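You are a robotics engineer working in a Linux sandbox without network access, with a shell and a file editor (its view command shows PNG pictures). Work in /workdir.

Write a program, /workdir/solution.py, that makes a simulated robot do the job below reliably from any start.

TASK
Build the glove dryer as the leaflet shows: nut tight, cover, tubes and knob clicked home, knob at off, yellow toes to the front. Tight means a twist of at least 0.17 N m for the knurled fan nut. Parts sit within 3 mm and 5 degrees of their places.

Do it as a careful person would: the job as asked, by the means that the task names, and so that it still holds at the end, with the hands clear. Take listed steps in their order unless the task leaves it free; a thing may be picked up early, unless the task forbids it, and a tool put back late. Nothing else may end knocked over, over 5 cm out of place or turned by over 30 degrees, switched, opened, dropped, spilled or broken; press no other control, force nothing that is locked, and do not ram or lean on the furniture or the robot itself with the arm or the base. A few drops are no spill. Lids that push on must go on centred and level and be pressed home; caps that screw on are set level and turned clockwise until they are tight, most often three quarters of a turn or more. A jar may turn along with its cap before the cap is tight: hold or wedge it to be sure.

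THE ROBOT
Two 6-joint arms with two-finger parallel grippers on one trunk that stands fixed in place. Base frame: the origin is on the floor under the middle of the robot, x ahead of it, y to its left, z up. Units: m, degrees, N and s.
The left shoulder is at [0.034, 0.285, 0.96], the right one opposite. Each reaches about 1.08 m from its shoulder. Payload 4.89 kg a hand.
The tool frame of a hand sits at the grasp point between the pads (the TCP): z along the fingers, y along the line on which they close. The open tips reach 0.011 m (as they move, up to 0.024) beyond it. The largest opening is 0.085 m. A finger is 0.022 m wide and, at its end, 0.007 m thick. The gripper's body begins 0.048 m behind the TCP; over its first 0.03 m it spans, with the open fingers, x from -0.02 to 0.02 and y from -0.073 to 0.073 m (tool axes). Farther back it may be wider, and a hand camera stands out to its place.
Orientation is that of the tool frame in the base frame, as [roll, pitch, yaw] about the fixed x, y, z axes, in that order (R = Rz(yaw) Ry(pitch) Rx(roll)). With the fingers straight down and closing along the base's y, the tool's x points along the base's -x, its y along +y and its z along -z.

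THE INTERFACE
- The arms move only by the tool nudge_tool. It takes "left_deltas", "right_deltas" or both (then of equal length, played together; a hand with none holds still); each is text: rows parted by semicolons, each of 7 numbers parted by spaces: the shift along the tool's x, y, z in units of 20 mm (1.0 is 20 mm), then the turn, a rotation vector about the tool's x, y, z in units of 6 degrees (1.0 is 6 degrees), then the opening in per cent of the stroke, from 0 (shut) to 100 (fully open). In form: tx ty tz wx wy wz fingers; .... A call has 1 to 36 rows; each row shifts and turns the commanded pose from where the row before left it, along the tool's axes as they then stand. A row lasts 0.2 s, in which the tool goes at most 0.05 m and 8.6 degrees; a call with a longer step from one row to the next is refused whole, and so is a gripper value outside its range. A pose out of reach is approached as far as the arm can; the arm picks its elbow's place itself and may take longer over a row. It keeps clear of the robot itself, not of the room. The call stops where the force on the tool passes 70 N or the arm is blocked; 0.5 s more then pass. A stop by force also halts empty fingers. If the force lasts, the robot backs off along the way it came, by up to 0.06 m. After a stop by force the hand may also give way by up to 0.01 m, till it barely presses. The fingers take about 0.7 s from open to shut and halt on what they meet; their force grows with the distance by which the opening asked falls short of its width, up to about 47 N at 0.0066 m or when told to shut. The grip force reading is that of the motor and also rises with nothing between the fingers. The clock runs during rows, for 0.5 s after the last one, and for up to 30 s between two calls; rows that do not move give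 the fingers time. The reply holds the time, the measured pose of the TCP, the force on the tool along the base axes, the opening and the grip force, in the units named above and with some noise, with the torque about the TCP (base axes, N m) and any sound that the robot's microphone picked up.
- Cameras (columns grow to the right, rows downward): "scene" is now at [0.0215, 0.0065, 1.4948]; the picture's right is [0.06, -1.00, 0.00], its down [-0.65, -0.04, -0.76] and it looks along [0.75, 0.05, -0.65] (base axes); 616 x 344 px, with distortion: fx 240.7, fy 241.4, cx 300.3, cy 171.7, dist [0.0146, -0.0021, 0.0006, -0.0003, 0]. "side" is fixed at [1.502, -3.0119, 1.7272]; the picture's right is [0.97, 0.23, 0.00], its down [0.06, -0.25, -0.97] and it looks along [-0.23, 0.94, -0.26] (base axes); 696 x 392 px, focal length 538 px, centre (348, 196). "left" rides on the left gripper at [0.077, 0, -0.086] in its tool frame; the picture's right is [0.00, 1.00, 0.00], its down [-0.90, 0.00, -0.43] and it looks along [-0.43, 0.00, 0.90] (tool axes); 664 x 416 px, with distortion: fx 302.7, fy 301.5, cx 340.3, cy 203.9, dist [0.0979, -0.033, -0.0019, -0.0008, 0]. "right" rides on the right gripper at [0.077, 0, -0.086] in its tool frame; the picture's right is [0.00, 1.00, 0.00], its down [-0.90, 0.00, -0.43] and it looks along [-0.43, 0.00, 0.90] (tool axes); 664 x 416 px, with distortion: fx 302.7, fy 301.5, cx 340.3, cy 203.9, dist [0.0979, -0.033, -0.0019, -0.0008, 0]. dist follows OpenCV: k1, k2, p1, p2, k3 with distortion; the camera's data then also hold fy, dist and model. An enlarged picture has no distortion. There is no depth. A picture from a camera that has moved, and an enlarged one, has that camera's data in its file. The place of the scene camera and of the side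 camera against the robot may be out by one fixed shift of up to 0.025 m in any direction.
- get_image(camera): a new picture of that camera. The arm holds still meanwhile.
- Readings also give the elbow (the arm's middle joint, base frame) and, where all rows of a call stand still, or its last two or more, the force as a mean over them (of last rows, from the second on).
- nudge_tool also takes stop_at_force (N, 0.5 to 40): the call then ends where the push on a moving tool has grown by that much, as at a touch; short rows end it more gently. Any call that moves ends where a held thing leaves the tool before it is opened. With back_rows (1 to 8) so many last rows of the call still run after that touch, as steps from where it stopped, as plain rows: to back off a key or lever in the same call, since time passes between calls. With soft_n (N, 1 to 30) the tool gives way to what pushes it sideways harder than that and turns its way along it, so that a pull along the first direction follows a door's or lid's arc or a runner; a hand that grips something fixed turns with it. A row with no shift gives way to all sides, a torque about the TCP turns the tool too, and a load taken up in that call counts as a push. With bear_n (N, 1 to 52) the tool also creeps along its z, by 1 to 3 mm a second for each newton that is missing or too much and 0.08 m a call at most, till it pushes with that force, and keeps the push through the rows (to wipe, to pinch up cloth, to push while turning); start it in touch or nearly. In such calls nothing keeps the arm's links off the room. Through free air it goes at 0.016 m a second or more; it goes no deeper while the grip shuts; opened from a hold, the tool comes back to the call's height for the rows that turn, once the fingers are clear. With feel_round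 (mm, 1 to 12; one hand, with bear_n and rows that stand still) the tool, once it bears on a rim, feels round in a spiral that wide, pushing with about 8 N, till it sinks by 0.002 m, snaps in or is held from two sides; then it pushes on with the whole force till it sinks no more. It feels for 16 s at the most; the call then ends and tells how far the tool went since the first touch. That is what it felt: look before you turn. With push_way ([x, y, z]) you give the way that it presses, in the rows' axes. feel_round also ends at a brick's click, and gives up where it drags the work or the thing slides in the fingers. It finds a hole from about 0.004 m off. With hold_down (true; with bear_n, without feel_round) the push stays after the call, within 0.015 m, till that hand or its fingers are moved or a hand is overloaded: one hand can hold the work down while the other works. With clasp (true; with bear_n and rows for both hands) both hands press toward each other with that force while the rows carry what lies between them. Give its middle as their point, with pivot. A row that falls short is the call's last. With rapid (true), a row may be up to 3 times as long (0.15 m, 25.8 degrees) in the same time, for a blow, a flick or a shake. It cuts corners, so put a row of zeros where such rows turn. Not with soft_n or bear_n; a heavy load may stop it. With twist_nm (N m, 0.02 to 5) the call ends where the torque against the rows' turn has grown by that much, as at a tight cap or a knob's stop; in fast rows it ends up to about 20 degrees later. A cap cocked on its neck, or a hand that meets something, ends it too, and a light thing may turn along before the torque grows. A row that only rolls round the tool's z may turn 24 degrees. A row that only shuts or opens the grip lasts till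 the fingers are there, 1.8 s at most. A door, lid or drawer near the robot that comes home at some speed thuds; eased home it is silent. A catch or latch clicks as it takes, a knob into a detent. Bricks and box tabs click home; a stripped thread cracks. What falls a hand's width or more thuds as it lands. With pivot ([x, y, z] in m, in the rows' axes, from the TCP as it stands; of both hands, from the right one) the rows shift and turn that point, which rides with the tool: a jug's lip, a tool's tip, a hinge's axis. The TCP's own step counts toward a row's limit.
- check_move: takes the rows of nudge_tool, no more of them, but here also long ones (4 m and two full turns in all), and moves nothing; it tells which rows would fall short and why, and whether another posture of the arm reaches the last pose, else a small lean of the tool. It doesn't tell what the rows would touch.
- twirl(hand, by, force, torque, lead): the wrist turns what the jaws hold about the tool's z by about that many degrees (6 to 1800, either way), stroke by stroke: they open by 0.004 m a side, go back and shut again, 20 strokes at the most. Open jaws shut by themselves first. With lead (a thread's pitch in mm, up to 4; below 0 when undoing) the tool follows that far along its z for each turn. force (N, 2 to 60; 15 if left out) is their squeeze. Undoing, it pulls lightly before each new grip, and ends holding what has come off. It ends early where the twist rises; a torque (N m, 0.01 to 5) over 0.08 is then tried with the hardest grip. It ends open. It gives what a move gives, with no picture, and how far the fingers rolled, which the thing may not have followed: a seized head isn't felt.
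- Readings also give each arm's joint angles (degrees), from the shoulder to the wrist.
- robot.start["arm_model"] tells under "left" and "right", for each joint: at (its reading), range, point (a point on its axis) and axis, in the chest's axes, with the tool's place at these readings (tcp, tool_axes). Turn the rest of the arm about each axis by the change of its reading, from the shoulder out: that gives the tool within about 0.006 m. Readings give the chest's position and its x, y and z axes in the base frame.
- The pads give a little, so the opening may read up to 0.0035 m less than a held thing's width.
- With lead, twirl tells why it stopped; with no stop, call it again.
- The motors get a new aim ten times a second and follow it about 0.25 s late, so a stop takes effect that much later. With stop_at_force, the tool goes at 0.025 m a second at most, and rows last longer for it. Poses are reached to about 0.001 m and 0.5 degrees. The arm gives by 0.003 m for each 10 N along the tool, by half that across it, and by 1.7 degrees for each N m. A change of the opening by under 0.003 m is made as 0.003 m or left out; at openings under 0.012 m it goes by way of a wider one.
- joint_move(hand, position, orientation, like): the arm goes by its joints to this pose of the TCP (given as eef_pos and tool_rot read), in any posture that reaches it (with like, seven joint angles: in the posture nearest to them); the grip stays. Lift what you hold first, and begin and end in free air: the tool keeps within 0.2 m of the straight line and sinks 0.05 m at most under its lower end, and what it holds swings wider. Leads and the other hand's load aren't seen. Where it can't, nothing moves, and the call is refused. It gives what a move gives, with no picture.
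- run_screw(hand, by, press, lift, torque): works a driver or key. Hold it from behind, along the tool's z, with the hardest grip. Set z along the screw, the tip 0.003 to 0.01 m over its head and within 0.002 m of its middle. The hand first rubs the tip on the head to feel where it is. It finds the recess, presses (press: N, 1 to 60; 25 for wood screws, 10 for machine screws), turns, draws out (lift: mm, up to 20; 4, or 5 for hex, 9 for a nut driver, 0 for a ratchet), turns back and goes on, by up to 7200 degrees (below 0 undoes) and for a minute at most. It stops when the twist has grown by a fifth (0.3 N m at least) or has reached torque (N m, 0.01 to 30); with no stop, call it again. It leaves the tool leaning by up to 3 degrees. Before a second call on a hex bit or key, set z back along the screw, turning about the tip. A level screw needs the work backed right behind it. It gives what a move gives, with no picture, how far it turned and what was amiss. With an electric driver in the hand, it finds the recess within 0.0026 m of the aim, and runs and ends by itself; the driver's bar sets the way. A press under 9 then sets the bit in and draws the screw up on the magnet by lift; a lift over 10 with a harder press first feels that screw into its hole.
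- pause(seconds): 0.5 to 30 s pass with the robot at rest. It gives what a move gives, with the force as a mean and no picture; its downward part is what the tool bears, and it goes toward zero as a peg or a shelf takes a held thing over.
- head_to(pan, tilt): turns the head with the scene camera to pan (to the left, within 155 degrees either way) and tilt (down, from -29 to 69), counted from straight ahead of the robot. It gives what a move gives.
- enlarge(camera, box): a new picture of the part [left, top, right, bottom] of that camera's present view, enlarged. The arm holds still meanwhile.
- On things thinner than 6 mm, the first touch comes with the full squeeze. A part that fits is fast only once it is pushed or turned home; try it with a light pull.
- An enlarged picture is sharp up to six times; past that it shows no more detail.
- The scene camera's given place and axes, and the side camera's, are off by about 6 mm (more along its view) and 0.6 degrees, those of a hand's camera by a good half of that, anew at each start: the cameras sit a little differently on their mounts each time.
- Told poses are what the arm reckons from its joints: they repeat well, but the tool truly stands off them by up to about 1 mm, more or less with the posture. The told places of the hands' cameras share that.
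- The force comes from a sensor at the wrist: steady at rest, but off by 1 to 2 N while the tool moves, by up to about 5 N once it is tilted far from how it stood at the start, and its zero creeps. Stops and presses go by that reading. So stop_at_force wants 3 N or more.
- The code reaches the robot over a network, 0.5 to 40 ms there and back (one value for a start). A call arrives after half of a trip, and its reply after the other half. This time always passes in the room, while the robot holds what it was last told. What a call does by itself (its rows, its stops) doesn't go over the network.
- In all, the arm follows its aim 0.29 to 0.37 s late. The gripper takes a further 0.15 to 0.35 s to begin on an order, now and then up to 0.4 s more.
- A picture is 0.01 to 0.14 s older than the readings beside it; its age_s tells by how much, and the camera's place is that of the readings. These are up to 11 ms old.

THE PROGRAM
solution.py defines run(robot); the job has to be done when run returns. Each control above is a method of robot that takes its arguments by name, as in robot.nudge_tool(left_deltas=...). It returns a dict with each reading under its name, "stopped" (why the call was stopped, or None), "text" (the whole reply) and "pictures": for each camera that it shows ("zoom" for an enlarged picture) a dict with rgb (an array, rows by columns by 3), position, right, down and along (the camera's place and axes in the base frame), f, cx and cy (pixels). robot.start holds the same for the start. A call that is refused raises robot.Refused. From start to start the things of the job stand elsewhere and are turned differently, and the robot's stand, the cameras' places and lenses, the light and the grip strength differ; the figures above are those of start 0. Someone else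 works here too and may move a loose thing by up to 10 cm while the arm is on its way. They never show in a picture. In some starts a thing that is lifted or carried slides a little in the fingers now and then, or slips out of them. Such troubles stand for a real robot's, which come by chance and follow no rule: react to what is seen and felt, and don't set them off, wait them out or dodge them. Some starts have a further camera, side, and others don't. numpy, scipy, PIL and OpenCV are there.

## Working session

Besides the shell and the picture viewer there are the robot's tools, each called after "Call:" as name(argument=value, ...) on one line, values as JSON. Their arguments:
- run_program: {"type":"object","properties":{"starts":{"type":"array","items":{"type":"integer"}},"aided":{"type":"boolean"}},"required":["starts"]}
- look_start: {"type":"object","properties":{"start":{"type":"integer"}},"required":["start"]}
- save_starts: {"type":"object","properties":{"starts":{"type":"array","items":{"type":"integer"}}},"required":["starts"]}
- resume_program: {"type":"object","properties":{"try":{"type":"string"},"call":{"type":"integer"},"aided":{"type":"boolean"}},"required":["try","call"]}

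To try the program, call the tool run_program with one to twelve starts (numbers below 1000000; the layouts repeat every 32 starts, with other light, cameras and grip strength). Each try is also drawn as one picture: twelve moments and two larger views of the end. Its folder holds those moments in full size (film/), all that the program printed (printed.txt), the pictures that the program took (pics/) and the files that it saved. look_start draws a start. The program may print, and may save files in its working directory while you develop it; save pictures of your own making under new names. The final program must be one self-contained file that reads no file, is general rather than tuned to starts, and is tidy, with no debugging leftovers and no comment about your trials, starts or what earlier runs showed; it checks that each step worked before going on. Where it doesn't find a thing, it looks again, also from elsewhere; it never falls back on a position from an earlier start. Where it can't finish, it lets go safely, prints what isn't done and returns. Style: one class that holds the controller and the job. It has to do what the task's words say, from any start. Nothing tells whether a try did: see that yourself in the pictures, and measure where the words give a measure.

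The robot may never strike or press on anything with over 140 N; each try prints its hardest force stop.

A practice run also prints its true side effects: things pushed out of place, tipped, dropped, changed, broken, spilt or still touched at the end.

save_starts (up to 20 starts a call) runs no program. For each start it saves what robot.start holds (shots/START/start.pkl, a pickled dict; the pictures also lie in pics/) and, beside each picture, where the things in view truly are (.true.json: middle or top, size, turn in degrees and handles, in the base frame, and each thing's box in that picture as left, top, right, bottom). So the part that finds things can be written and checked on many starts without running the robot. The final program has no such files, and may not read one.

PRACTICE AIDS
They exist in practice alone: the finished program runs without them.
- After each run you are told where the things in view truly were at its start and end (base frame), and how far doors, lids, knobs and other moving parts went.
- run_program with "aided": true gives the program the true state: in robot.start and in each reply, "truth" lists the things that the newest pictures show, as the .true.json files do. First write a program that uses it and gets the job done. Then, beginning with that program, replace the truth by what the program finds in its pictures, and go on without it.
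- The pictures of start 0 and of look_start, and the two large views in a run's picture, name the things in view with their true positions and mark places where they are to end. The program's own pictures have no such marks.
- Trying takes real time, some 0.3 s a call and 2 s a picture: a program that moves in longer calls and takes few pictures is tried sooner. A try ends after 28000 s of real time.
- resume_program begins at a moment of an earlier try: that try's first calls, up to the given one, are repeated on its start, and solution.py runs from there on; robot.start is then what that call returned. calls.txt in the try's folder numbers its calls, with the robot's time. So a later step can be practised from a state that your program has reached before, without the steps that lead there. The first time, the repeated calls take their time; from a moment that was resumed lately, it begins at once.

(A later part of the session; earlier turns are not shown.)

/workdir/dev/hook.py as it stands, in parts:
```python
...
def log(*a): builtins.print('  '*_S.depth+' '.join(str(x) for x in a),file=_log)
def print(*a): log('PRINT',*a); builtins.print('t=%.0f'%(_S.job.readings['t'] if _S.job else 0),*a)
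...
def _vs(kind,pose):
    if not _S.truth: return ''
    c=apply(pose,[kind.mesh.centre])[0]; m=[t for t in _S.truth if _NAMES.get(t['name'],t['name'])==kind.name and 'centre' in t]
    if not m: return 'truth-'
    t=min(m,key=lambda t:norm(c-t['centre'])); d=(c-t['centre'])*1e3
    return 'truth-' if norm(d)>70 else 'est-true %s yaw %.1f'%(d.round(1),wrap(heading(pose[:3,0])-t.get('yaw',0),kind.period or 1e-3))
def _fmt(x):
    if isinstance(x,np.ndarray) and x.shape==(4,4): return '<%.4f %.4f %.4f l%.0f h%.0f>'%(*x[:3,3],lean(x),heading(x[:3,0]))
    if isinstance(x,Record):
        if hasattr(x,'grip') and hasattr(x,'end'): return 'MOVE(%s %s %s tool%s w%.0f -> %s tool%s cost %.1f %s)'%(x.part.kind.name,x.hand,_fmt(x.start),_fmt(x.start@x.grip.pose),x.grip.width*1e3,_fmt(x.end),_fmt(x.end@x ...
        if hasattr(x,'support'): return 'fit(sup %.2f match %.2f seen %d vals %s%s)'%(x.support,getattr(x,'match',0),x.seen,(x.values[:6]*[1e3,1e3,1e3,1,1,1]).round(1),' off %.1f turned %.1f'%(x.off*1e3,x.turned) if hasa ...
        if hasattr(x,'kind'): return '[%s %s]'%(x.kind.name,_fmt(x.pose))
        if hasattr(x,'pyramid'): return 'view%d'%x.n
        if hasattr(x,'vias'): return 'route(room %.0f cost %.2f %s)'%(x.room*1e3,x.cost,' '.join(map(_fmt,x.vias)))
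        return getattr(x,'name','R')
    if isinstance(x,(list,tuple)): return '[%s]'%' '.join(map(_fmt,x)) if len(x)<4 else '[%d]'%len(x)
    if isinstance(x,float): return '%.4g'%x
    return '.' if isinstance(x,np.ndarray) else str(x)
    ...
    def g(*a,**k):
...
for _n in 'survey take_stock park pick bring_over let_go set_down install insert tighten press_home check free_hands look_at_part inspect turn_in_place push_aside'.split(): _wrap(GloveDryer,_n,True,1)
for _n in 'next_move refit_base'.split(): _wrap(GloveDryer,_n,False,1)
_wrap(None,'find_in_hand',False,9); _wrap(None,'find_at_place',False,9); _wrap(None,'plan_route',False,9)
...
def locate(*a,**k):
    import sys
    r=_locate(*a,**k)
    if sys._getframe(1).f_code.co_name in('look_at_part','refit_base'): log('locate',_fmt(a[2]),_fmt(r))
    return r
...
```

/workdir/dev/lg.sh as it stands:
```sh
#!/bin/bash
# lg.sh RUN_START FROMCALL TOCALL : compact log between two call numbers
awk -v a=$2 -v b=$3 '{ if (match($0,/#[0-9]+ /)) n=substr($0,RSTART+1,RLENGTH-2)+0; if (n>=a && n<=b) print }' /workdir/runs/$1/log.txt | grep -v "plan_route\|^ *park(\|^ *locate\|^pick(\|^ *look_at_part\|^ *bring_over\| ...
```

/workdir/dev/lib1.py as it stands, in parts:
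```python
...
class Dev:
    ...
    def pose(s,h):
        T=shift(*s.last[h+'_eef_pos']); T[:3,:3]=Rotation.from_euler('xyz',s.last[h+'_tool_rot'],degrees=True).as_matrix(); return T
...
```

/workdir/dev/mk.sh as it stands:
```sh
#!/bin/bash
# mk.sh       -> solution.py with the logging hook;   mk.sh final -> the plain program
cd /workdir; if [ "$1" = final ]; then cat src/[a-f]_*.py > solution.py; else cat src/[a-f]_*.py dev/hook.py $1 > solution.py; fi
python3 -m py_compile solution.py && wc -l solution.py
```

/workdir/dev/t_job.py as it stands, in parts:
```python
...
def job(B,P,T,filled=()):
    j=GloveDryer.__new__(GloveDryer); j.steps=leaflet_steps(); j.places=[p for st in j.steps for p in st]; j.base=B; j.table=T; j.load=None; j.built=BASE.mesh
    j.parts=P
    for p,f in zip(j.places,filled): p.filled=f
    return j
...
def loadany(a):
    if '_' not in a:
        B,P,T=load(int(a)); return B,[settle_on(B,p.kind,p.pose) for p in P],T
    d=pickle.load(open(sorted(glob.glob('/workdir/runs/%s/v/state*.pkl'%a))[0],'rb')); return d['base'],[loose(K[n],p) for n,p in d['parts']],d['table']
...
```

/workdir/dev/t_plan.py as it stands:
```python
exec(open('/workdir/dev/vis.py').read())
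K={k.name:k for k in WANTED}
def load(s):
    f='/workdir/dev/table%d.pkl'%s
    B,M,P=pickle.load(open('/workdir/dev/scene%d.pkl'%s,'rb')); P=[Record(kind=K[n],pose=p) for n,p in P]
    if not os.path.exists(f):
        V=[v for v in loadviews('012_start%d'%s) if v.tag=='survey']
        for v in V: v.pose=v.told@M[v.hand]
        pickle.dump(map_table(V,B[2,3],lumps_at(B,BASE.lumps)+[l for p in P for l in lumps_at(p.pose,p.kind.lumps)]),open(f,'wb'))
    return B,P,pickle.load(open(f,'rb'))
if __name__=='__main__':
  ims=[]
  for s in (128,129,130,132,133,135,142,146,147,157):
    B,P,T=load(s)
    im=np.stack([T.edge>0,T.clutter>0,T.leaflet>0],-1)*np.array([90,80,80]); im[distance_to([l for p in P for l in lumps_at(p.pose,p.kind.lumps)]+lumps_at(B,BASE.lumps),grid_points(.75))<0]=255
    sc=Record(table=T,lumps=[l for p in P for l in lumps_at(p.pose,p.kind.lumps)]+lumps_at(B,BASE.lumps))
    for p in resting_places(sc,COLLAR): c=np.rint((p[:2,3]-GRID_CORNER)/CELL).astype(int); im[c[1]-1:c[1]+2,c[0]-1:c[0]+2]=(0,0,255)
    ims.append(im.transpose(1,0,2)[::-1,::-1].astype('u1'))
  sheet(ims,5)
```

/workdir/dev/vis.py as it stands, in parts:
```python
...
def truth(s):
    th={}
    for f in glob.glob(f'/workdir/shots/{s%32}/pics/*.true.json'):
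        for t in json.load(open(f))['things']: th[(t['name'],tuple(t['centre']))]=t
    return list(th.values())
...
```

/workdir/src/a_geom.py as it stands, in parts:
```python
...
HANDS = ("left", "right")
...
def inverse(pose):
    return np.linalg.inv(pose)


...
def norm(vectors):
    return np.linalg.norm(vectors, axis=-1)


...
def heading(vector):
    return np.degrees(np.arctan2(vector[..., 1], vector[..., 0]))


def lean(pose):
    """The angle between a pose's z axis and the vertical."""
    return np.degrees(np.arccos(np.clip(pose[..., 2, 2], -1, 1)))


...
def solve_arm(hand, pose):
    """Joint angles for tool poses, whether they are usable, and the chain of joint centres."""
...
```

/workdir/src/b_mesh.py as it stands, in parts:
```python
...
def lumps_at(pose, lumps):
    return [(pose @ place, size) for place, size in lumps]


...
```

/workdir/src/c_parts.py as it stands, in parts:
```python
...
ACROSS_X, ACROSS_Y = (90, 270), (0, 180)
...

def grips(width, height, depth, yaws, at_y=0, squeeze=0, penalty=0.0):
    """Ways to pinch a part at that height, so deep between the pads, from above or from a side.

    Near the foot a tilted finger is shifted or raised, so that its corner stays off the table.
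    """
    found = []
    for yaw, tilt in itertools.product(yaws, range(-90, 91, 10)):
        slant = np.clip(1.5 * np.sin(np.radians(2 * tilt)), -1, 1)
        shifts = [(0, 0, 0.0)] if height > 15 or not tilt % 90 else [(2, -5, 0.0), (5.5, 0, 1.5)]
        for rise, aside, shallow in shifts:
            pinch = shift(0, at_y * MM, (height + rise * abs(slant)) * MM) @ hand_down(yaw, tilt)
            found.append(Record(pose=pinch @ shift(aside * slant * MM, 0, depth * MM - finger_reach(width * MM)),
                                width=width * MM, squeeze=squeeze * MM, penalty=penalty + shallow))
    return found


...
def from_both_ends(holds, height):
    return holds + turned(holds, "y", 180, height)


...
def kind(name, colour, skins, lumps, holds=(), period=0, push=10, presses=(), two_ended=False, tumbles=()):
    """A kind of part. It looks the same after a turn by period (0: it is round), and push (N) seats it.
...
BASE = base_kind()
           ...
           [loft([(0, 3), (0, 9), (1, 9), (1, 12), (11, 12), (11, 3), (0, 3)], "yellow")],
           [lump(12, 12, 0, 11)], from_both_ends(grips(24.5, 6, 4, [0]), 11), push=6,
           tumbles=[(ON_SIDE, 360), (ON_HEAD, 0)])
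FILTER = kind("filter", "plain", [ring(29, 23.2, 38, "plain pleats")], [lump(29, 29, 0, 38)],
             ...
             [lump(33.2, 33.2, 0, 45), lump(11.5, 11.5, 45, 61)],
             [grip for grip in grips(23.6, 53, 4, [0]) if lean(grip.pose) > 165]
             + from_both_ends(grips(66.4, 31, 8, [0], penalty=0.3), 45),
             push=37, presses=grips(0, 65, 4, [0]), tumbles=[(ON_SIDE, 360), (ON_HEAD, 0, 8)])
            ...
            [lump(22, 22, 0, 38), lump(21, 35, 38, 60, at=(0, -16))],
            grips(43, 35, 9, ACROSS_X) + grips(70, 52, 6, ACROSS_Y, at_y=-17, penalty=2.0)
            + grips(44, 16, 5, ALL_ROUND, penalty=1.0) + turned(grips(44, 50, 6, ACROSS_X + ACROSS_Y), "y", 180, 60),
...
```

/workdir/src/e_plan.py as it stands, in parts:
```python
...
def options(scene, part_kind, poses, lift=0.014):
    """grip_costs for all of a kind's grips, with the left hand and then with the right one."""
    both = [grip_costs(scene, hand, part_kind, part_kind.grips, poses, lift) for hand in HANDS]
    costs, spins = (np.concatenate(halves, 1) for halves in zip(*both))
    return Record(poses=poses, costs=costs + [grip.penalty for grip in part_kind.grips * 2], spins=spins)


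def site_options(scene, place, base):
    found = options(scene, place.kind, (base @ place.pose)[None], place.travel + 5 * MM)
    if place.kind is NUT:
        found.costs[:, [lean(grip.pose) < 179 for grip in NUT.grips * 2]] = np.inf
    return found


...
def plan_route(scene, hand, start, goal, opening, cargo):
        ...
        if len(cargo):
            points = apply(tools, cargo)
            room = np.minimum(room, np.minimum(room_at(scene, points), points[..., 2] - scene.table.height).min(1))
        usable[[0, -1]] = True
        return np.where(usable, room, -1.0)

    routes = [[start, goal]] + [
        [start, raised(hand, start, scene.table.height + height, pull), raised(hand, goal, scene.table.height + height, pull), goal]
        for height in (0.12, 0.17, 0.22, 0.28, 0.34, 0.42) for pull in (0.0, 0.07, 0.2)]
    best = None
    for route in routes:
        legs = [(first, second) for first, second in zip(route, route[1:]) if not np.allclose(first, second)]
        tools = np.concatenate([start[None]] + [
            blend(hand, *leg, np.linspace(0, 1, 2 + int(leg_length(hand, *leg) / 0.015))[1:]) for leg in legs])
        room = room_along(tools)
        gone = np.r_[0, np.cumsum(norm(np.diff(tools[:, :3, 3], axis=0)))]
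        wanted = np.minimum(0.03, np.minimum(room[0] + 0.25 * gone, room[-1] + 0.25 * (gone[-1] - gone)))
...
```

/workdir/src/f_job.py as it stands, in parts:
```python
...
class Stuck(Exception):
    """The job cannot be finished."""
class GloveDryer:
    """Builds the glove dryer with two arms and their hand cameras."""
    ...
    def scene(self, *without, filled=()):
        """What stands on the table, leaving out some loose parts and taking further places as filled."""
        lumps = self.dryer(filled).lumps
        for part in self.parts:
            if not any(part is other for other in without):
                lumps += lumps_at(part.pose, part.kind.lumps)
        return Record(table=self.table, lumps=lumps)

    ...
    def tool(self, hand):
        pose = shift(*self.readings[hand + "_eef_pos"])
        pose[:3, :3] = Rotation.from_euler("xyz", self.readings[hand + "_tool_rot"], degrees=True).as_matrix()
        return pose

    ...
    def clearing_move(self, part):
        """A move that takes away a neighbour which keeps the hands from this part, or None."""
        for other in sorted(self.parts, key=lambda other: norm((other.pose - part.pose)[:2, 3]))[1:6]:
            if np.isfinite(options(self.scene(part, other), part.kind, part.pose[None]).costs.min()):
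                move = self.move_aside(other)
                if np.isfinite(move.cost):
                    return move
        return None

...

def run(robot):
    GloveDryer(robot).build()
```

```bash
cd /workdir && cat > /tmp/q.py <<'E'
exec(open('/workdir/dev/t_job.py').read().rsplit("if __name__",1)[0])
def R(p): return min(norm(np.array(p[:2])-[.06,y]) for y in(-.42,.42))
o=[]
for s in range(32):
    tr=truth(s); b=[t for t in tr if 'base' in t['name']][0]
    o.append('%d:%.3f'%(s,R(b['centre']))+''.join(' %s%.2f'%(t['name'][:4],R(t['centre'])) for t in tr if R(t['centre'])>.99))
print(' | '.join(o))
for s,n in (('135','boot nozzle'),('146','boot nozzle'),('130','long tube')):
    B,P,T=loadany(s); j=job(B,P,T); p=max([p for p in P if p.kind.name==n],key=lambda p:p.pose[0,3]); k=p.kind
    print(s,n,p.pose[:3,3],'on base',(inverse(B)@p.pose)[:2,3],heading(B[:3,0]))
    for name,sc in (('all',j.scene(p)),('baseonly',Record(table=T,lumps=lumps_at(B,BASE.lumps))),('none',Record(table=T,lumps=[]))):
        c=options(sc,k,p.pose[None]); i=c.costs.argmin(); g=(k.grips*2)[i]; t=p.pose@k.spins[c.spins[0,i]]@g.pose
        print('  ',name,c.costs.min().round(1),np.isfinite(c.costs).sum(),'w',g.width,'tilt',180-lean(t),'head',heading(t[:3,2]),solve_arm(HANDS[i//len(k.grips)],t)[0].round())
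E
python3 /tmp/q.py
```

```text
0:0.853 | 1:0.898 | 2:0.845 | 3:0.846 | 4:0.889 glov1.02 long1.01 | 5:0.873 fan1.00 | 6:0.862 | 7:0.849 boot1.04 long1.01 | 8:0.840 | 9:0.830 | 10:0.858 boot1.02 | 11:0.822 fan1.00 seal1.02 | 12:0.871 | 13:0.869 | 14:0.909 fan1.00 | 15:0.855 glov0.99 | 16:0.877 boot1.01 | 17:0.856 glov1.04 | 18:0.841 scen1.00 seal1.05 boot1.07 | 19:0.860 | 20:0.876 seal1.01 | 21:0.888 | 22:0.874 scen1.05 | 23:0.846 boot1.05 | 24:0.875 fan1.00 | 25:0.890 | 26:0.880 glov1.05 | 27:0.902 boot1.04 | 28:0.828 | 29:0.902 | 30:0.887 | 31:0.880 glov1.05
135 boot nozzle [ 1.0595 -0.172   0.7397] on base [0.0009 0.188 ] -89.7911411707982
   all inf 0 w 0.043000000000000003 tilt 90.00002626294086 head -28.167262619319267 [  23.  108.    0.  198.   85. -180.]
   baseonly inf 0 w 0.043000000000000003 tilt 90.00002626294086 head -28.167262619319267 [  23.  108.    0.  198.   85. -180.]
   none 2.3 12 w 0.044 tilt 40.0000019577345 head 1.8326788238263396 [  7.  79.  33. 152.  94.   4.]
146 boot nozzle [ 1.1272 -0.2815  0.7387] on base [0.075  0.2678] -95.07700017908253
   all inf 0 w 0.043000000000000003 tilt 89.99999608309649 head -88.64712485567209 [ 16. 104.   0. 194.  17. 180.]
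   baseonly inf 0 w 0.043000000000000003 tilt 89.99999608309649 head -88.64712485567209 [ 16. 104.   0. 194.  17. 180.]
   none 7.3 2 w 0.07 tilt 50.00003306906217 head 1.3528784309963375 [ -1.  90.  13. 153.  88.  -2.]
130 long tube [ 1.1474 -0.312   0.7592] on base [0.2566 0.1192] -45.05506029023965
   all inf 0 w 0.036000000000000004 tilt 179.9998256523974 head 132.09292762722546 [  26.  109.    0.  -71.   90. -153.]
   baseonly inf 0 w 0.036000000000000004 tilt 179.9998256523974 head 132.09292762722546 [  26.  109.    0.  -71.   90. -153.]
   none inf 0 w 0.036000000000000004 tilt 179.9998256523974 head 132.09292762722546 [  26.  109.    0.  -71.   90. -153.]
```

```bash
cd /workdir && python3 - <<'E'
s=open('src/c_parts.py').read()
s=s.replace("def grips(width, height, depth, yaws, at_y=0, squeeze=0, penalty=0.0):","def grips(width, height, depth, yaws, tilts=range(-90, 91, 10), at_y=0, squeeze=0, penalty=0.0):")
s=s.replace("itertools.product(yaws, range(-90, 91, 10))","itertools.product(yaws, tilts)")
s=s.replace("from_both_ends(grips(24.5, 6, 4, [0]), 11), push=6,\n","from_both_ends(grips(24.5, 6, 4, [0]), 11) + grips(24.5, 6, 4, [0], [2], penalty=2.0), push=6,\n")
s=s.replace("[grip for grip in grips(23.6, 53, 4, [0]) if lean(grip.pose) > 165]\n             + from","grips(23.6, 53, 4, [0], [-10, 0, 10]) + from")
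s=s.replace("grips(43, 35, 9, ACROSS_X) + grips(70","grips(43, 35, 9, ACROSS_X) + grips(41, 52, 6, ACROSS_X, at_y=-17, penalty=1.0)\n            + grips(70")
open('src/c_parts.py','w').write(s)
s=open('src/e_plan.py').read()
s=s.replace("lean(grip.pose) < 179","lean(grip.pose) < 177")
s=s.replace("""for height in (0.12, 0.17, 0.22, 0.28, 0.34, 0.42) for pull""","""for height in (0.12, 0.17, 0.22, 0.28, 0.34, 0.42)[0 if len(cargo) else 2:] for pull""")
open('src/e_plan.py','w').write(s)
s=open('src/f_job.py').read()
s=s.replace("""        for other in sorted(self.parts, key=lambda other: norm((other.pose - part.pose)[:2, 3]))[1:6]:
            if np.isfinite(options(self.scene(part, other), part.kind, part.pose[None]).costs.min()):
""","""        def free(*without):
            return np.isfinite(options(self.scene(part, *without), part.kind, part.pose[None]).costs.min())

        for other in sorted(self.parts, key=lambda other: norm((other.pose - part.pose)[:2, 3]))[1:6]:
            if not free() and free(other):
""")
open('src/f_job.py','w').write(s)
s=open('dev/hook.py').read()
s=s.replace("for _n in 'next_move refit_base'.split()","for _n in 'next_move'.split()")
s=s.replace("    if sys._getframe(1).f_code.co_name in('look_at_part','refit_base'): log('locate',_fmt(a[2]),_fmt(r))","    n=sys._getframe(1).f_code.co_name\n    if n in('look_at_part','refit_base'): log('see' if n[0]=='l' else 'base',_fmt(a[2]),_fmt(r),_vs(BASE,r.pose) if n[0]=='r' else '')")
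s=s.replace("(x.values[:6]*[1e3,1e3,1e3,1,1,1]).round(1),' off %.1f turned %.1f'%(x.off*1e3,x.turned)","(x.values[:7]*[1e3,1e3,1e3,1,1,1,100]).round(1),' off %.1f lean %.1f turned %.1f'%(x.off*1e3,x.leans,x.turned)")
s=s.replace("def run(robot):","""_sweep=GloveDryer.sweep
def sweep(self):
    if self.sweeps>=MAX_SWEEPS: raise Stuck('DEV: enough sweeps')
    return _sweep(self)
GloveDryer.sweep=sweep; MAX_SWEEPS=5
_insert=GloveDryer.insert
def insert(self,place,goal):
    r=_insert(self,place,goal); log('SEAT',place.kind.name,r,'miss',((self.tool(self.load.hand)-goal)[:3,3]*1e3).round(1),'tilt %.0f'%(180-lean(goal)),'click',self.clicked); return r
GloveDryer.insert=insert
def run(robot):""")
open('dev/hook.py','w').write(s)
E
sed -i 's/\\|^ \*locate//' dev/lg.sh; python3 dev/t_job.py 142 135; dev/mk.sh
```

```text
142 moves 21 t 11 nut w24 R2:0>2:0, coll~ w48 L10:0>10:0, shor_ w36 L0:0>0:0, glov w54 R30:1>30:2, glov w54 R20:0>20:0, boot~ w43 L0:0>0:0
135 moves 21 t 12 coll~ w48 L0:0>0:0, long~ w36 L30:1>30:1, shor w36 L30:1>60:3, glov~ w17 L0:0>0:0, boot~ w41 L0:0>0:0, 
  FAIL boot nozzle site 0.1 [(array([ 1.07, -0.18]), 62, np.float64(inf))]

1724 solution.py
```

Call:
run_program(starts=[129,132,133,142,147,157], aided=true)

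```text
start 129: the program ran to its end; ended at 457 s after 212 calls; force stops 6, the hardest at 76 N; side effects: dryer knob is still touched; picture: runs/014_start129/film.png
truly, at the start (base frame, m): glove dryer base middle [0.89, -0.078, 0.787], turned -89.0 degrees; fan middle [0.887, 0.138, 0.749], turned -4.0 degrees; air filter middle [0.763, 0.453, 0.759], turned 170.0 degrees; scent cartridge middle [0.667, 0.157, 0.76], turned 35.0 degrees; seal collar middle [0.881, 0.244, 0.746], turned -80.0 degrees; boot nozzle middle [0.712, 0.327, 0.77], turned -62.0 degrees; seal collar middle [0.871, 0.452, 0.746], turned -74.0 degrees; boot nozzle middle [0.759, -0.291, 0.77], turned 94.0 degrees; seal collar middle [0.747, 0.236, 0.746], turned -28.0 degrees; glove nozzle middle [0.996, 0.177, 0.781], turned 113.0 degrees; seal collar middle [1.035, 0.303, 0.746], turned -140.0 degrees; glove nozzle middle [0.675, -0.366, 0.781], turned 109.0 degrees; knurled fan nut middle [0.688, 0.055, 0.745], turned -165.0 degrees; fan cover middle [0.736, -0.207, 0.77], turned -178.0 degrees; timer knob middle [0.736, 0.044, 0.748], turned -90.0 degrees; long air tube middle [0.959, 0.369, 0.758], turned -167.0 degrees
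truly, at the end (base frame, m): glove dryer base middle [0.784, -0.072, 0.787], turned -87.0 degrees; fan middle [0.784, -0.072, 0.814], turned 88.0 degrees; air filter middle [0.785, -0.072, 0.82], turned 113.0 degrees; scent cartridge middle [0.856, -0.067, 0.821], turned 93.0 degrees; seal collar middle [0.881, 0.244, 0.746], turned -80.0 degrees; boot nozzle middle [0.712, 0.327, 0.77], turned -62.0 degrees; seal collar middle [0.871, 0.452, 0.746], turned -74.0 degrees; boot nozzle middle [0.759, -0.291, 0.77], turned 94.0 degrees; seal collar middle [0.747, 0.236, 0.746], turned -28.0 degrees; glove nozzle middle [0.996, 0.177, 0.781], turned 113.0 degrees; seal collar middle [1.035, 0.303, 0.746], turned -140.0 degrees; glove nozzle middle [0.675, -0.366, 0.781], turned 109.0 degrees; knurled fan nut middle [0.784, -0.072, 0.828], turned 175.0 degrees; fan cover middle [0.784, -0.072, 0.832], turned -160.0 degrees; timer knob middle [0.716, -0.075, 0.813], turned -89.0 degrees; long air tube middle [0.959, 0.369, 0.758], turned -167.0 degrees
t=424 trying again: the knob does not sit right
t=438 trying again: the base is not where it was
t=444 trying again: the arm met something: stopped in row 1 (right hand): the force on the tool passed its limit at 76 N (the readings are from after the stop); the commanded pose is now the measured one
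t=446 trying again: the arm met something: stopped in row 1 (right hand): the force on the tool passed its limit at 72 N (the readings are from after the stop); the commanded pose is now the measured one
t=449 trying again: the arm met something: stopped in row 1 (right hand): the force on the tool passed its limit at 72 N (the readings are from after the stop); the commanded pose is now the measured one
t=452 trying again: the arm met something: stopped in row 1 (right hand): the force on the tool passed its limit at 73 N (the readings are from after the stop); the commanded pose is now the measured one
t=454 trying again: the arm met something: stopped in row 1 (right hand): the force on the tool passed its limit at 71 N (the readings are from after the stop); the commanded pose is now the measured one
t=457 trying again: the arm met something: stopped in row 1 (right hand): the force on the tool passed its limit at 70 N (the readings are from after the stop); the commanded pose is now the measured one
t=457 stopped, as too many tries have failed; not built in: knob, collar, collar, collar, collar, short tube, short tube, long tube, long tube, glove nozzle, glove nozzle, boot nozzle, boot nozzle
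t=457 calls 212 views 60 cpu 24 real 685 MB 211

start 132: the program ran to its end; ended at 413 s after 201 calls; force stops 0; side effects: none; picture: runs/014_start132/film.png
truly, at the start (base frame, m): glove dryer base middle [0.909, -0.158, 0.787], turned -98.0 degrees; fan middle [0.871, 0.06, 0.749], turned 8.0 degrees; air filter middle [0.829, 0.322, 0.759], turned -45.0 degrees; scent cartridge middle [0.876, 0.13, 0.76], turned 121.0 degrees; seal collar middle [0.814, 0.43, 0.746], turned -12.0 degrees; boot nozzle middle [0.942, 0.359, 0.77], turned 163.0 degrees; seal collar middle [0.669, 0.346, 0.746], turned 82.0 degrees; boot nozzle middle [0.788, -0.433, 0.77], turned -101.0 degrees; seal collar middle [0.685, 0.116, 0.746], turned -60.0 degrees; glove nozzle middle [1.044, 0.147, 0.781], turned -118.0 degrees; seal collar middle [0.8, 0.125, 0.746], turned -83.0 degrees; glove nozzle middle [0.696, -0.448, 0.781], turned 134.0 degrees; knurled fan nut middle [0.732, 0.046, 0.745], turned 160.0 degrees; fan cover middle [0.718, -0.228, 0.77], turned 80.0 degrees; timer knob middle [0.747, -0.007, 0.748], turned -72.0 degrees; long air tube middle [1.071, 0.343, 0.758], turned 85.0 degrees
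truly, at the end (base frame, m): glove dryer base middle [0.909, -0.158, 0.787], turned -98.0 degrees; air filter middle [0.908, -0.157, 0.82], turned -83.0 degrees; scent cartridge middle [0.699, 0.232, 0.76], turned -34.0 degrees; seal collar middle [0.814, 0.43, 0.746], turned -12.0 degrees; boot nozzle middle [0.942, 0.359, 0.77], turned 163.0 degrees; seal collar middle [0.669, 0.346, 0.746], turned 82.0 degrees; boot nozzle middle [0.788, -0.433, 0.77], turned -101.0 degrees; seal collar middle [0.685, 0.116, 0.746], turned -60.0 degrees; glove nozzle middle [1.044, 0.147, 0.781], turned -118.0 degrees; seal collar middle [0.8, 0.125, 0.746], turned -83.0 degrees; glove nozzle middle [0.696, -0.448, 0.781], turned 134.0 degrees; knurled fan nut middle [0.909, -0.158, 0.828], turned 142.0 degrees; fan cover middle [0.909, -0.158, 0.832], turned 88.0 degrees; timer knob middle [0.739, -0.015, 0.748], turned -75.0 degrees; long air tube middle [1.071, 0.343, 0.758], turned 85.0 degrees; long air tube middle [0.998, -0.399, 0.81], turned 159.0 degrees
t=361 trying again: the cartridge slipped out of the fingers
^^^^^^
  File "solution.py", line 1605, in do_step
    self.carry_out(self.next_move(step))
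    ~~~~~~~~~~~~~~^^^^^^^^^^^^^^^^^^^^^^
  File "solution.py", line 1584, in carry_out
    self.set_down(move.end)
    ~~~~~~~~~~~~~^^^^^^^^^^
  File "solution.py", line 1682, in g
    try: r=f(*a,**k)
           ~^^^^^^^^
  File "solution.py", line 1441, in set_down
    self.parts.append(loose(part_kind, end, 0 if part_kind.two_ended or lean(end) < 1 else 6))
                                                 ^^^^^^^^^^^^^^^^^^^
AttributeError: 'types.SimpleNamespace' object has no attribute 'two_ended'

t=412 calls 201 views 87 cpu 28 real 608 MB 208

start 133: the program ran to its end; ended at 599 s after 387 calls; force stops 0; side effects: dryer collar2 on the floor; picture: runs/014_start133/film.png
truly, at the start (base frame, m): glove dryer base middle [0.892, -0.157, 0.787], turned -93.0 degrees; fan middle [0.994, 0.052, 0.749], turned 65.0 degrees; air filter middle [0.717, 0.269, 0.759], turned -19.0 degrees; scent cartridge middle [0.83, 0.044, 0.76], turned 25.0 degrees; seal collar middle [0.632, 0.39, 0.746], turned -108.0 degrees; boot nozzle middle [0.722, 0.139, 0.77], turned 51.0 degrees; seal collar middle [0.834, 0.111, 0.746], turned -97.0 degrees; boot nozzle middle [0.697, -0.181, 0.77], turned 58.0 degrees; seal collar middle [1.012, 0.161, 0.746], turned 16.0 degrees; glove nozzle middle [0.879, 0.395, 0.781], turned 124.0 degrees; seal collar middle [0.909, 0.052, 0.746], turned 80.0 degrees; glove nozzle middle [0.78, -0.411, 0.781], turned 168.0 degrees; knurled fan nut middle [0.674, -0.002, 0.745], turned 103.0 degrees; fan cover middle [0.712, -0.327, 0.77], turned 166.0 degrees; timer knob middle [0.662, -0.104, 0.748], turned -39.0 degrees; long air tube middle [0.863, 0.303, 0.81], turned -179.0 degrees
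truly, at the end (base frame, m): glove dryer base middle [0.891, -0.157, 0.787], turned -93.0 degrees; air filter middle [0.891, -0.157, 0.82], turned -52.0 degrees; scent cartridge middle [0.965, -0.16, 0.821], turned 87.0 degrees; seal collar middle [-0.824, -4.372, 0.024], turned -98.0 degrees; boot nozzle middle [0.722, 0.139, 0.77], turned 51.0 degrees; seal collar middle [0.951, -0.065, 0.807], turned -131.0 degrees; boot nozzle middle [0.697, -0.181, 0.77], turned 58.0 degrees; seal collar middle [1.012, 0.161, 0.746], turned 16.0 degrees; glove nozzle middle [0.879, 0.395, 0.781], turned 124.0 degrees; seal collar middle [0.7, 0.26, 0.746], turned 156.0 degrees; glove nozzle middle [0.78, -0.411, 0.781], turned 168.0 degrees; knurled fan nut middle [0.891, -0.157, 0.828], turned 75.0 degrees; fan cover middle [0.891, -0.157, 0.832], turned 179.0 degrees; timer knob middle [0.823, -0.154, 0.809], turned -93.0 degrees; long air tube middle [0.863, 0.303, 0.81], turned -179.0 degrees; long air tube middle [0.946, -0.364, 0.758], turned 98.0 degrees
t=463 trying again: the fingers did not close on the collar as they should
t=501 trying again: the collar slipped out of the fingers
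^^^^^^
  File "solution.py", line 1605, in do_step
    self.carry_out(self.next_move(step))
    ~~~~~~~~~~~~~~^^^^^^^^^^^^^^^^^^^^^^
  File "solution.py", line 1584, in carry_out
    self.set_down(move.end)
    ~~~~~~~~~~~~~^^^^^^^^^^
  File "solution.py", line 1682, in g
    try: r=f(*a,**k)
           ~^^^^^^^^
  File "solution.py", line 1441, in set_down
    self.parts.append(loose(part_kind, end, 0 if part_kind.two_ended or lean(end) < 1 else 6))
                                                 ^^^^^^^^^^^^^^^^^^^
AttributeError: 'types.SimpleNamespace' object has no attribute 'two_ended'

t=599 calls 387 views 193 cpu 48 real 919 MB 210

start 142: the program ran to its end; ended at 94 s after 77 calls; force stops 0; side effects: none; picture: runs/014_start142/film.png
truly, at the start (base frame, m): glove dryer base middle [0.926, -0.143, 0.787], turned 86.0 degrees; fan middle [0.992, 0.069, 0.749], turned 171.0 degrees; air filter middle [0.626, 0.318, 0.759], turned -126.0 degrees; scent cartridge middle [0.731, -0.132, 0.76], turned -39.0 degrees; seal collar middle [0.746, 0.524, 0.746], turned -22.0 degrees; boot nozzle middle [0.861, 0.448, 0.77], turned -39.0 degrees; seal collar middle [0.817, 0.075, 0.746], turned 164.0 degrees; boot nozzle middle [0.897, -0.405, 0.77], turned -2.0 degrees; seal collar middle [0.757, 0.332, 0.746], turned 55.0 degrees; glove nozzle middle [0.732, 0.154, 0.781], turned -177.0 degrees; seal collar middle [0.661, 0.12, 0.746], turned 176.0 degrees; glove nozzle middle [0.812, -0.385, 0.781], turned -136.0 degrees; knurled fan nut middle [0.646, -0.039, 0.745], turned -167.0 degrees; fan cover middle [0.714, -0.271, 0.77], turned 175.0 degrees; timer knob middle [0.761, -0.068, 0.748], turned 150.0 degrees; long air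 tube middle [1.011, 0.327, 0.758], turned -29.0 degrees
truly, at the end (base frame, m): glove dryer base middle [0.926, -0.143, 0.787], turned 86.0 degrees; fan middle [0.649, 0.053, 0.749], turned 77.0 degrees; air filter middle [0.626, 0.318, 0.759], turned -126.0 degrees; scent cartridge middle [0.731, -0.132, 0.76], turned -39.0 degrees; seal collar middle [0.746, 0.524, 0.746], turned -22.0 degrees; boot nozzle middle [0.861, 0.448, 0.77], turned -39.0 degrees; seal collar middle [0.817, 0.075, 0.746], turned 164.0 degrees; boot nozzle middle [0.897, -0.405, 0.77], turned -2.0 degrees; seal collar middle [0.757, 0.332, 0.746], turned 55.0 degrees; glove nozzle middle [0.732, 0.154, 0.781], turned -177.0 degrees; seal collar middle [0.661, 0.12, 0.746], turned 176.0 degrees; glove nozzle middle [0.812, -0.385, 0.781], turned -136.0 degrees; knurled fan nut middle [0.646, -0.039, 0.745], turned -167.0 degrees; fan cover middle [0.714, -0.271, 0.77], turned 175.0 degrees; timer knob middle [0.761, -0.068, 0.748], turned 150.0 degrees; long air tube middle [1.011, 0.327, 0.758], turned -29.0 degrees
t=78 trying again: the fan sits awkwardly in the fingers
y", line 1682, in g
    try: r=f(*a,**k)
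           ~^^^^^^^^
  File "solution.py", line 1591, in free_hands
    self.set_down(self.tool_for(ends, 0.015) @ self.load.pose)
    ~~~~~~~~~~~~~^^^^^^^^^^^^^^^^^^^^^^^^^^^^^^^^^^^^^^^^^^^^^
  File "solution.py", line 1682, in g
    try: r=f(*a,**k)
           ~^^^^^^^^
  File "solution.py", line 1441, in set_down
    self.parts.append(loose(part_kind, end, 0 if part_kind.two_ended or lean(end) < 1 else 6))
                                                 ^^^^^^^^^^^^^^^^^^^
AttributeError: 'types.SimpleNamespace' object has no attribute 'two_ended'

t=94 calls 77 views 43 cpu 19 real 170 MB 210

start 147: the program ran to its end; ended at 440 s after 206 calls; force stops 6, the hardest at 88 N; side effects: dryer glove0 on the floor; dryer knob is still touched; picture: runs/014_start147/film.png
truly, at the start (base frame, m): glove dryer base middle [0.888, -0.187, 0.787], turned -86.0 degrees; fan middle [0.745, 0.218, 0.749], turned -130.0 degrees; air filter middle [0.772, 0.367, 0.759], turned -142.0 degrees; scent cartridge middle [0.765, -0.408, 0.76], turned -79.0 degrees; seal collar middle [0.686, 0.393, 0.746], turned -79.0 degrees; boot nozzle middle [0.863, 0.398, 0.77], turned -7.0 degrees; seal collar middle [0.725, 0.121, 0.746], turned 180.0 degrees; boot nozzle middle [0.848, -0.438, 0.77], turned 173.0 degrees; seal collar middle [0.885, 0.264, 0.746], turned 3.0 degrees; glove nozzle middle [0.666, 0.195, 0.781], turned -69.0 degrees; seal collar middle [0.686, -0.187, 0.746], turned -3.0 degrees; glove nozzle middle [0.681, -0.373, 0.781], turned -163.0 degrees; knurled fan nut middle [0.644, -0.044, 0.745], turned 164.0 degrees; fan cover middle [0.719, -0.288, 0.77], turned 174.0 degrees; timer knob middle [0.712, -0.118, 0.748],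 turned -93.0 degrees; long air tube middle [0.949, 0.269, 0.758], turned -176.0 degrees
truly, at the end (base frame, m): glove dryer base middle [0.752, 0.071, 0.787], turned -91.0 degrees; fan middle [0.752, 0.071, 0.814], turned 170.0 degrees; air filter middle [0.753, 0.072, 0.82], turned 142.0 degrees; seal collar middle [0.686, 0.394, 0.746], turned -79.0 degrees; boot nozzle middle [0.863, 0.398, 0.77], turned -7.0 degrees; seal collar middle [0.647, 0.267, 0.746], turned -158.0 degrees; seal collar middle [0.885, 0.264, 0.746], turned 3.0 degrees; glove nozzle middle [0.028, 0.264, 0.016], turned -97.0 degrees; seal collar middle [0.686, -0.187, 0.746], turned -3.0 degrees; glove nozzle middle [0.681, -0.373, 0.781], turned -163.0 degrees; knurled fan nut middle [0.752, 0.071, 0.828], turned 133.0 degrees; fan cover middle [0.752, 0.071, 0.832], turned 173.0 degrees; timer knob middle [0.684, 0.072, 0.81], turned -81.0 degrees; long air tube middle [0.949, 0.269, 0.758], turned -176.0 degrees; long air tube middle [1.023, -0.416, 0.81], turned 151.0 degrees; short air tube middle [0.711, 0.323, 0.758], turned -68.0 degrees
t=409 trying again: the knob does not sit right
t=422 trying again: the base is not where it was
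t=427 trying again: the arm met something: stopped in row 1 (right hand): the force on the tool passed its limit at 81 N (the readings are from after the stop); the commanded pose is now the measured one
t=430 trying again: the arm met something: stopped in row 1 (right hand): the force on the tool passed its limit at 88 N (the readings are from after the stop); the commanded pose is now the measured one
t=432 trying again: the arm met something: stopped in row 1 (right hand): the force on the tool passed its limit at 88 N (the readings are from after the stop); the commanded pose is now the measured one
t=435 trying again: the arm met something: stopped in row 1 (right hand): the force on the tool passed its limit at 84 N (the readings are from after the stop); the commanded pose is now the measured one
t=438 trying again: the arm met something: stopped in row 1 (right hand): the force on the tool passed its limit at 86 N (the readings are from after the stop); the commanded pose is now the measured one
t=440 trying again: the arm met something: stopped in row 1 (right hand): the force on the tool passed its limit at 86 N (the readings are from after the stop); the commanded pose is now the measured one
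t=440 stopped, as too many tries have failed; not built in: knob, collar, collar, collar, collar, short tube, short tube, long tube, long tube, glove nozzle, glove nozzle, boot nozzle, boot nozzle
t=440 calls 206 views 60 cpu 24 real 690 MB 209

start 157: the program ran to its end; ended at 559 s after 303 calls; force stops 0; side effects: dryer unit is still touched; dryer knob is still touched; picture: runs/014_start157/film.png
truly, at the start (base frame, m): glove dryer base middle [0.937, -0.21, 0.787], turned 177.0 degrees; fan middle [0.832, 0.026, 0.749], turned 108.0 degrees; air filter middle [0.654, 0.143, 0.759], turned 103.0 degrees; scent cartridge middle [0.725, -0.253, 0.76], turned 4.0 degrees; seal collar middle [0.685, 0.415, 0.746], turned -81.0 degrees; boot nozzle middle [0.818, 0.367, 0.77], turned -58.0 degrees; seal collar middle [1.009, 0.341, 0.746], turned -161.0 degrees; boot nozzle middle [0.667, -0.432, 0.77], turned 15.0 degrees; seal collar middle [0.958, 0.424, 0.746], turned 155.0 degrees; glove nozzle middle [0.756, 0.202, 0.781], turned -74.0 degrees; seal collar middle [0.659, 0.287, 0.746], turned -38.0 degrees; glove nozzle middle [0.848, -0.411, 0.781], turned 92.0 degrees; knurled fan nut middle [0.72, 0.06, 0.745], turned 47.0 degrees; fan cover middle [0.672, -0.324, 0.77], turned -175.0 degrees; timer knob middle [0.721, -0.055, 0.748], turned -77.0 degrees; long air tube middle [0.968, 0.185, 0.758], turned -95.0 degrees
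truly, at the end (base frame, m): glove dryer base middle [0.773, -0.031, 0.787], turned 123.0 degrees; fan middle [0.773, -0.032, 0.814], turned 51.0 degrees; air filter middle [0.773, -0.032, 0.82], turned 27.0 degrees; scent cartridge middle [0.713, -0.07, 0.821], turned -57.0 degrees; seal collar middle [0.685, 0.415, 0.746], turned -81.0 degrees; boot nozzle middle [0.818, 0.367, 0.77], turned -58.0 degrees; seal collar middle [1.009, 0.341, 0.746], turned -161.0 degrees; boot nozzle middle [0.667, -0.432, 0.77], turned 15.0 degrees; seal collar middle [0.958, 0.424, 0.746], turned 155.0 degrees; glove nozzle middle [0.756, 0.202, 0.781], turned -74.0 degrees; seal collar middle [0.659, 0.287, 0.746], turned -38.0 degrees; glove nozzle middle [0.848, -0.411, 0.781], turned 92.0 degrees; knurled fan nut middle [0.773, -0.031, 0.828], turned -26.0 degrees; fan cover middle [0.773, -0.031, 0.832], turned 143.0 degrees; timer knob middle [0.83, 0.005, 0.809], turned 120.0 degrees; long air tube middle [0.968, 0.185, 0.758], turned -95.0 degrees
t=396 trying again: the knob does not sit right
t=413 trying again: the base is not where it was
t=419 trying again: the knob slipped out of the fingers
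t=506 trying again: the base is not where it was
t=507 trying again: the knob slipped out of the fingers
t=550 trying again: the base is not where it was
t=555 trying again: the arm met something: stopped in row 1 (right hand): the arm was blocked (hand on something outside); the commanded pose is now the measured one
t=559 trying again: the arm does not get to where it is sent
t=559 stopped, as too many tries have failed; not built in: knob, collar, collar, collar, collar, short tube, short tube, long tube, long tube, glove nozzle, glove nozzle, boot nozzle, boot nozzle
t=559 calls 303 views 128 cpu 42 real 893 MB 210
```

```bash
cd /workdir
grep -h "SEAT\|find_at_place\|PRINT" runs/014_start{129,147,157,133,132}/log.txt | sed 's/  */ /g; s/find_at_place() = fit//; s/0\.\([0-9]\)/.\1/g' | grep -v "arm met" | cut -c1-130
```

```text
 SEAT fan True miss [ 1.1 -.3 -.1] tilt 20 click False
 (sup .81 match 1.00 seen 145 vals [-.6 .4 -9.5 -.3 -.6 0. .2] off 2.6 lean .7 turned -.0) 
 SEAT fan nut True miss [-1.6 -.4 1.4] tilt 0 click False
 (sup .81 match .69 seen 111 vals [-.4 .1 .3 .3 -.2 0. 1.9] off .5 lean .4 turned .0) 
 SEAT filter True miss [ 1.7 -.7 -.4] tilt 20 click False
 (sup .69 match 1.00 seen 122 vals [-.2 .4 -4. .2 .1 0. .5] off 2.0 lean .2 turned -.0) 
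 SEAT cover True miss [ .7 .2 -.1] tilt 10 click True
 (sup .62 match .74 seen 153 vals [-0. .1 .6 -0. -.4 0. 1. ] off .6 lean .4 turned -.0) 
 SEAT cartridge True miss [ 2. .4 -.5] tilt 20 click False
 (sup .69 match .67 seen 107 vals [-.1 .8 .5 -.3 -.6 -.4 2.4] off .9 lean .7 turned -.4) 
 SEAT knob True miss [-.1 .2 -4.3] tilt 0 click True
 (sup .78 match .90 seen 152 vals [-.9 -.1 -4.7 -.5 .8 1.7 1.5] off 1.5 lean .9 turned -4.3) 
PRINT trying again: the knob does not sit right
PRINT trying again: the base is not where it was
PRINT stopped, as too many tries have failed; not built in: knob, collar, collar, collar, collar, short tube, short tube, long tub
PRINT calls 212 views 60 cpu 24 real 685 MB 211
 SEAT fan True miss [ 1. -.3 -.1] tilt 10 click False
 (sup .89 match 1.00 seen 151 vals [ 0. .1 .8 .1 -.7 0. 1. ] off .8 lean .7 turned .0) 
 SEAT fan nut True miss [ .6 -0. -0. ] tilt 0 click False
 (sup .74 match .70 seen 115 vals [-.3 .1 .1 -.2 -.4 0. 2.8] off .3 lean .4 turned -.0) 
 SEAT filter True miss [ .7 -.2 .3] tilt 30 click False
 (sup .76 match 1.00 seen 118 vals [ 0. 0. .5 -0. -.2 -0. 1. ] off .5 lean .2 turned -.0) 
 SEAT cover True miss [-.2 -0. .3] tilt 0 click True
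 (sup .64 match .75 seen 153 vals [-0. -0. .4 -.3 .2 0. 1.2] off .4 lean .4 turned .0) 
 SEAT cartridge True miss [ 1.8 .2 -.4] tilt 10 click False
 (sup .71 match .95 seen 106 vals [-.1 .3 .1 -.2 0. .4 2.1] off .4 lean .2 turned .4) 
 SEAT knob True miss [0. .1 .1] tilt 0 click True
 (sup .78 match .96 seen 150 vals [-.2 -.1 -.1 -.5 1. 1.1 2.7] off .3 lean 1.1 turned -4.9) 
PRINT trying again: the knob does not sit right
PRINT trying again: the base is not where it was
PRINT stopped, as too many tries have failed; not built in: knob, collar, collar, collar, collar, short tube, short tube, long tub
PRINT calls 206 views 60 cpu 24 real 690 MB 209
 SEAT fan True miss [ 2.8 0. -.7] tilt 10 click False
 (sup .90 match 1.00 seen 159 vals [ .2 -.5 1.3 .1 -.5 0. .9] off 1.4 lean .6 turned -.0) 
 SEAT fan nut True miss [-1. -1.3 1.5] tilt 0 click False
 (sup .69 match .74 seen 116 vals [-.1 .4 -.2 .1 -.2 0. 1.7] off .5 lean .2 turned -.0) 
 SEAT filter True miss [-.1 -.2 .3] tilt 10 click False
 (sup .80 match 1.00 seen 131 vals [-.6 -.1 -5.2 .1 -.3 0. 1.6] off 1.0 lean .3 turned -.0) 
 SEAT cover True miss [ .4 -.2 .2] tilt 10 click True
 (sup .61 match .65 seen 160 vals [ 0. .1 .7 -.3 .4 0. .5] off .7 lean .5 turned -.0) 
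 SEAT knob True miss [ .5 -.4 -.5] tilt 10 click True
 (sup .77 match .97 seen 157 vals [ .4 .2 .5 .3 .5 -.4 3. ] off .7 lean .6 turned 5.6) 
PRINT trying again: the knob does not sit right
PRINT trying again: the base is not where it was
PRINT trying again: the knob slipped out of the fingers
 SEAT cartridge True miss [-4.3 -.2 -.4] tilt 0 click False
 (sup .81 match .98 seen 106 vals [.1 .3 .9 .4 .9 .4 2.9] off 1.0 lean 1.0 turned .4) 
PRINT trying again: the base is not where it was
PRINT trying again: the knob slipped out of the fingers
PRINT trying again: the base is not where it was
PRINT trying again: the arm does not get to where it is sent
PRINT stopped, as too many tries have failed; not built in: knob, collar, collar, collar, collar, short tube, short tube, long tub
PRINT calls 303 views 128 cpu 42 real 893 MB 210
 SEAT fan True miss [-.2 -.1 -.1] tilt 30 click False
 (sup .75 match 1.00 seen 132 vals [-.2 .1 -5.3 .2 -.7 -0. 0. ] off .7 lean .8 turned .0) 
 SEAT fan nut True miss [-.8 -.4 .9] tilt 0 click False
 (sup .75 match .74 seen 110 vals [-.3 .3 -.2 0. -.2 -0. 2.3] off .4 lean .2 turned .0) 
 SEAT filter True miss [-.3 .6 .4] tilt 10 click False
 (sup .82 match 1.00 seen 121 vals [-.7 .3 -5.8 0. -.3 -0. .8] off .8 lean .3 turned .0) 
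 SEAT cover True miss [-.2 0. -0. ] tilt 0 click True
 (sup .61 match .83 seen 145 vals [-.1 0. -.1 .2 .4 -0. .5] off .1 lean .4 turned -.0) 
 SEAT cartridge True miss [ 1.6 .1 -.1] tilt 10 click False
 (sup .79 match 1.00 seen 106 vals [ .1 .4 1.3 -.3 -.1 -.3 1.5] off 1.4 lean .3 turned -.3) 
 SEAT knob True miss [-.6 .2 .3] tilt 0 click True
 (sup .80 match .96 seen 145 vals [-.3 .2 -.2 -0. 1.1 -.8 2.4] off .4 lean 1.1 turned -.8) 
 SEAT collar True miss [-.1 .5 -1.1] tilt 20 click False
 (sup .96 match .90 seen 87 vals [-.1 .2 .4 0. -0. -0. .9] off .4 lean .0 turned .0) 
PRINT trying again: the fingers did not close on the collar as they should
PRINT trying again: the collar slipped out of the fingers
PRINT calls 387 views 193 cpu 48 real 919 MB 210
 SEAT fan True miss [ .3 -0. .1] tilt 10 click False
 (sup .93 match .99 seen 163 vals [ .3 .3 0. -.3 -0. 0. 1.7] off .4 lean .3 turned -.0) 
 SEAT fan nut True miss [ 1. -.5 1.5] tilt 0 click False
 (sup .74 match .71 seen 119 vals [-.2 0. -.2 -.1 -.5 -0. 1.7] off .3 lean .5 turned -.0) 
 SEAT filter True miss [.1 .3 .3] tilt 30 click False
 (sup .77 match 1.00 seen 120 vals [-.4 0. -5.6 -.1 -.4 0. 1. ] off .6 lean .4 turned -.0) 
 SEAT cover True miss [ .2 -.9 .1] tilt 10 click True
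 (sup .60 match .70 seen 164 vals [-0. -0. .1 -.1 .1 -0. .7] off .1 lean .1 turned .0) 
PRINT trying again: the cartridge slipped out of the fingers
PRINT calls 201 views 87 cpu 28 real 608 MB 208
```

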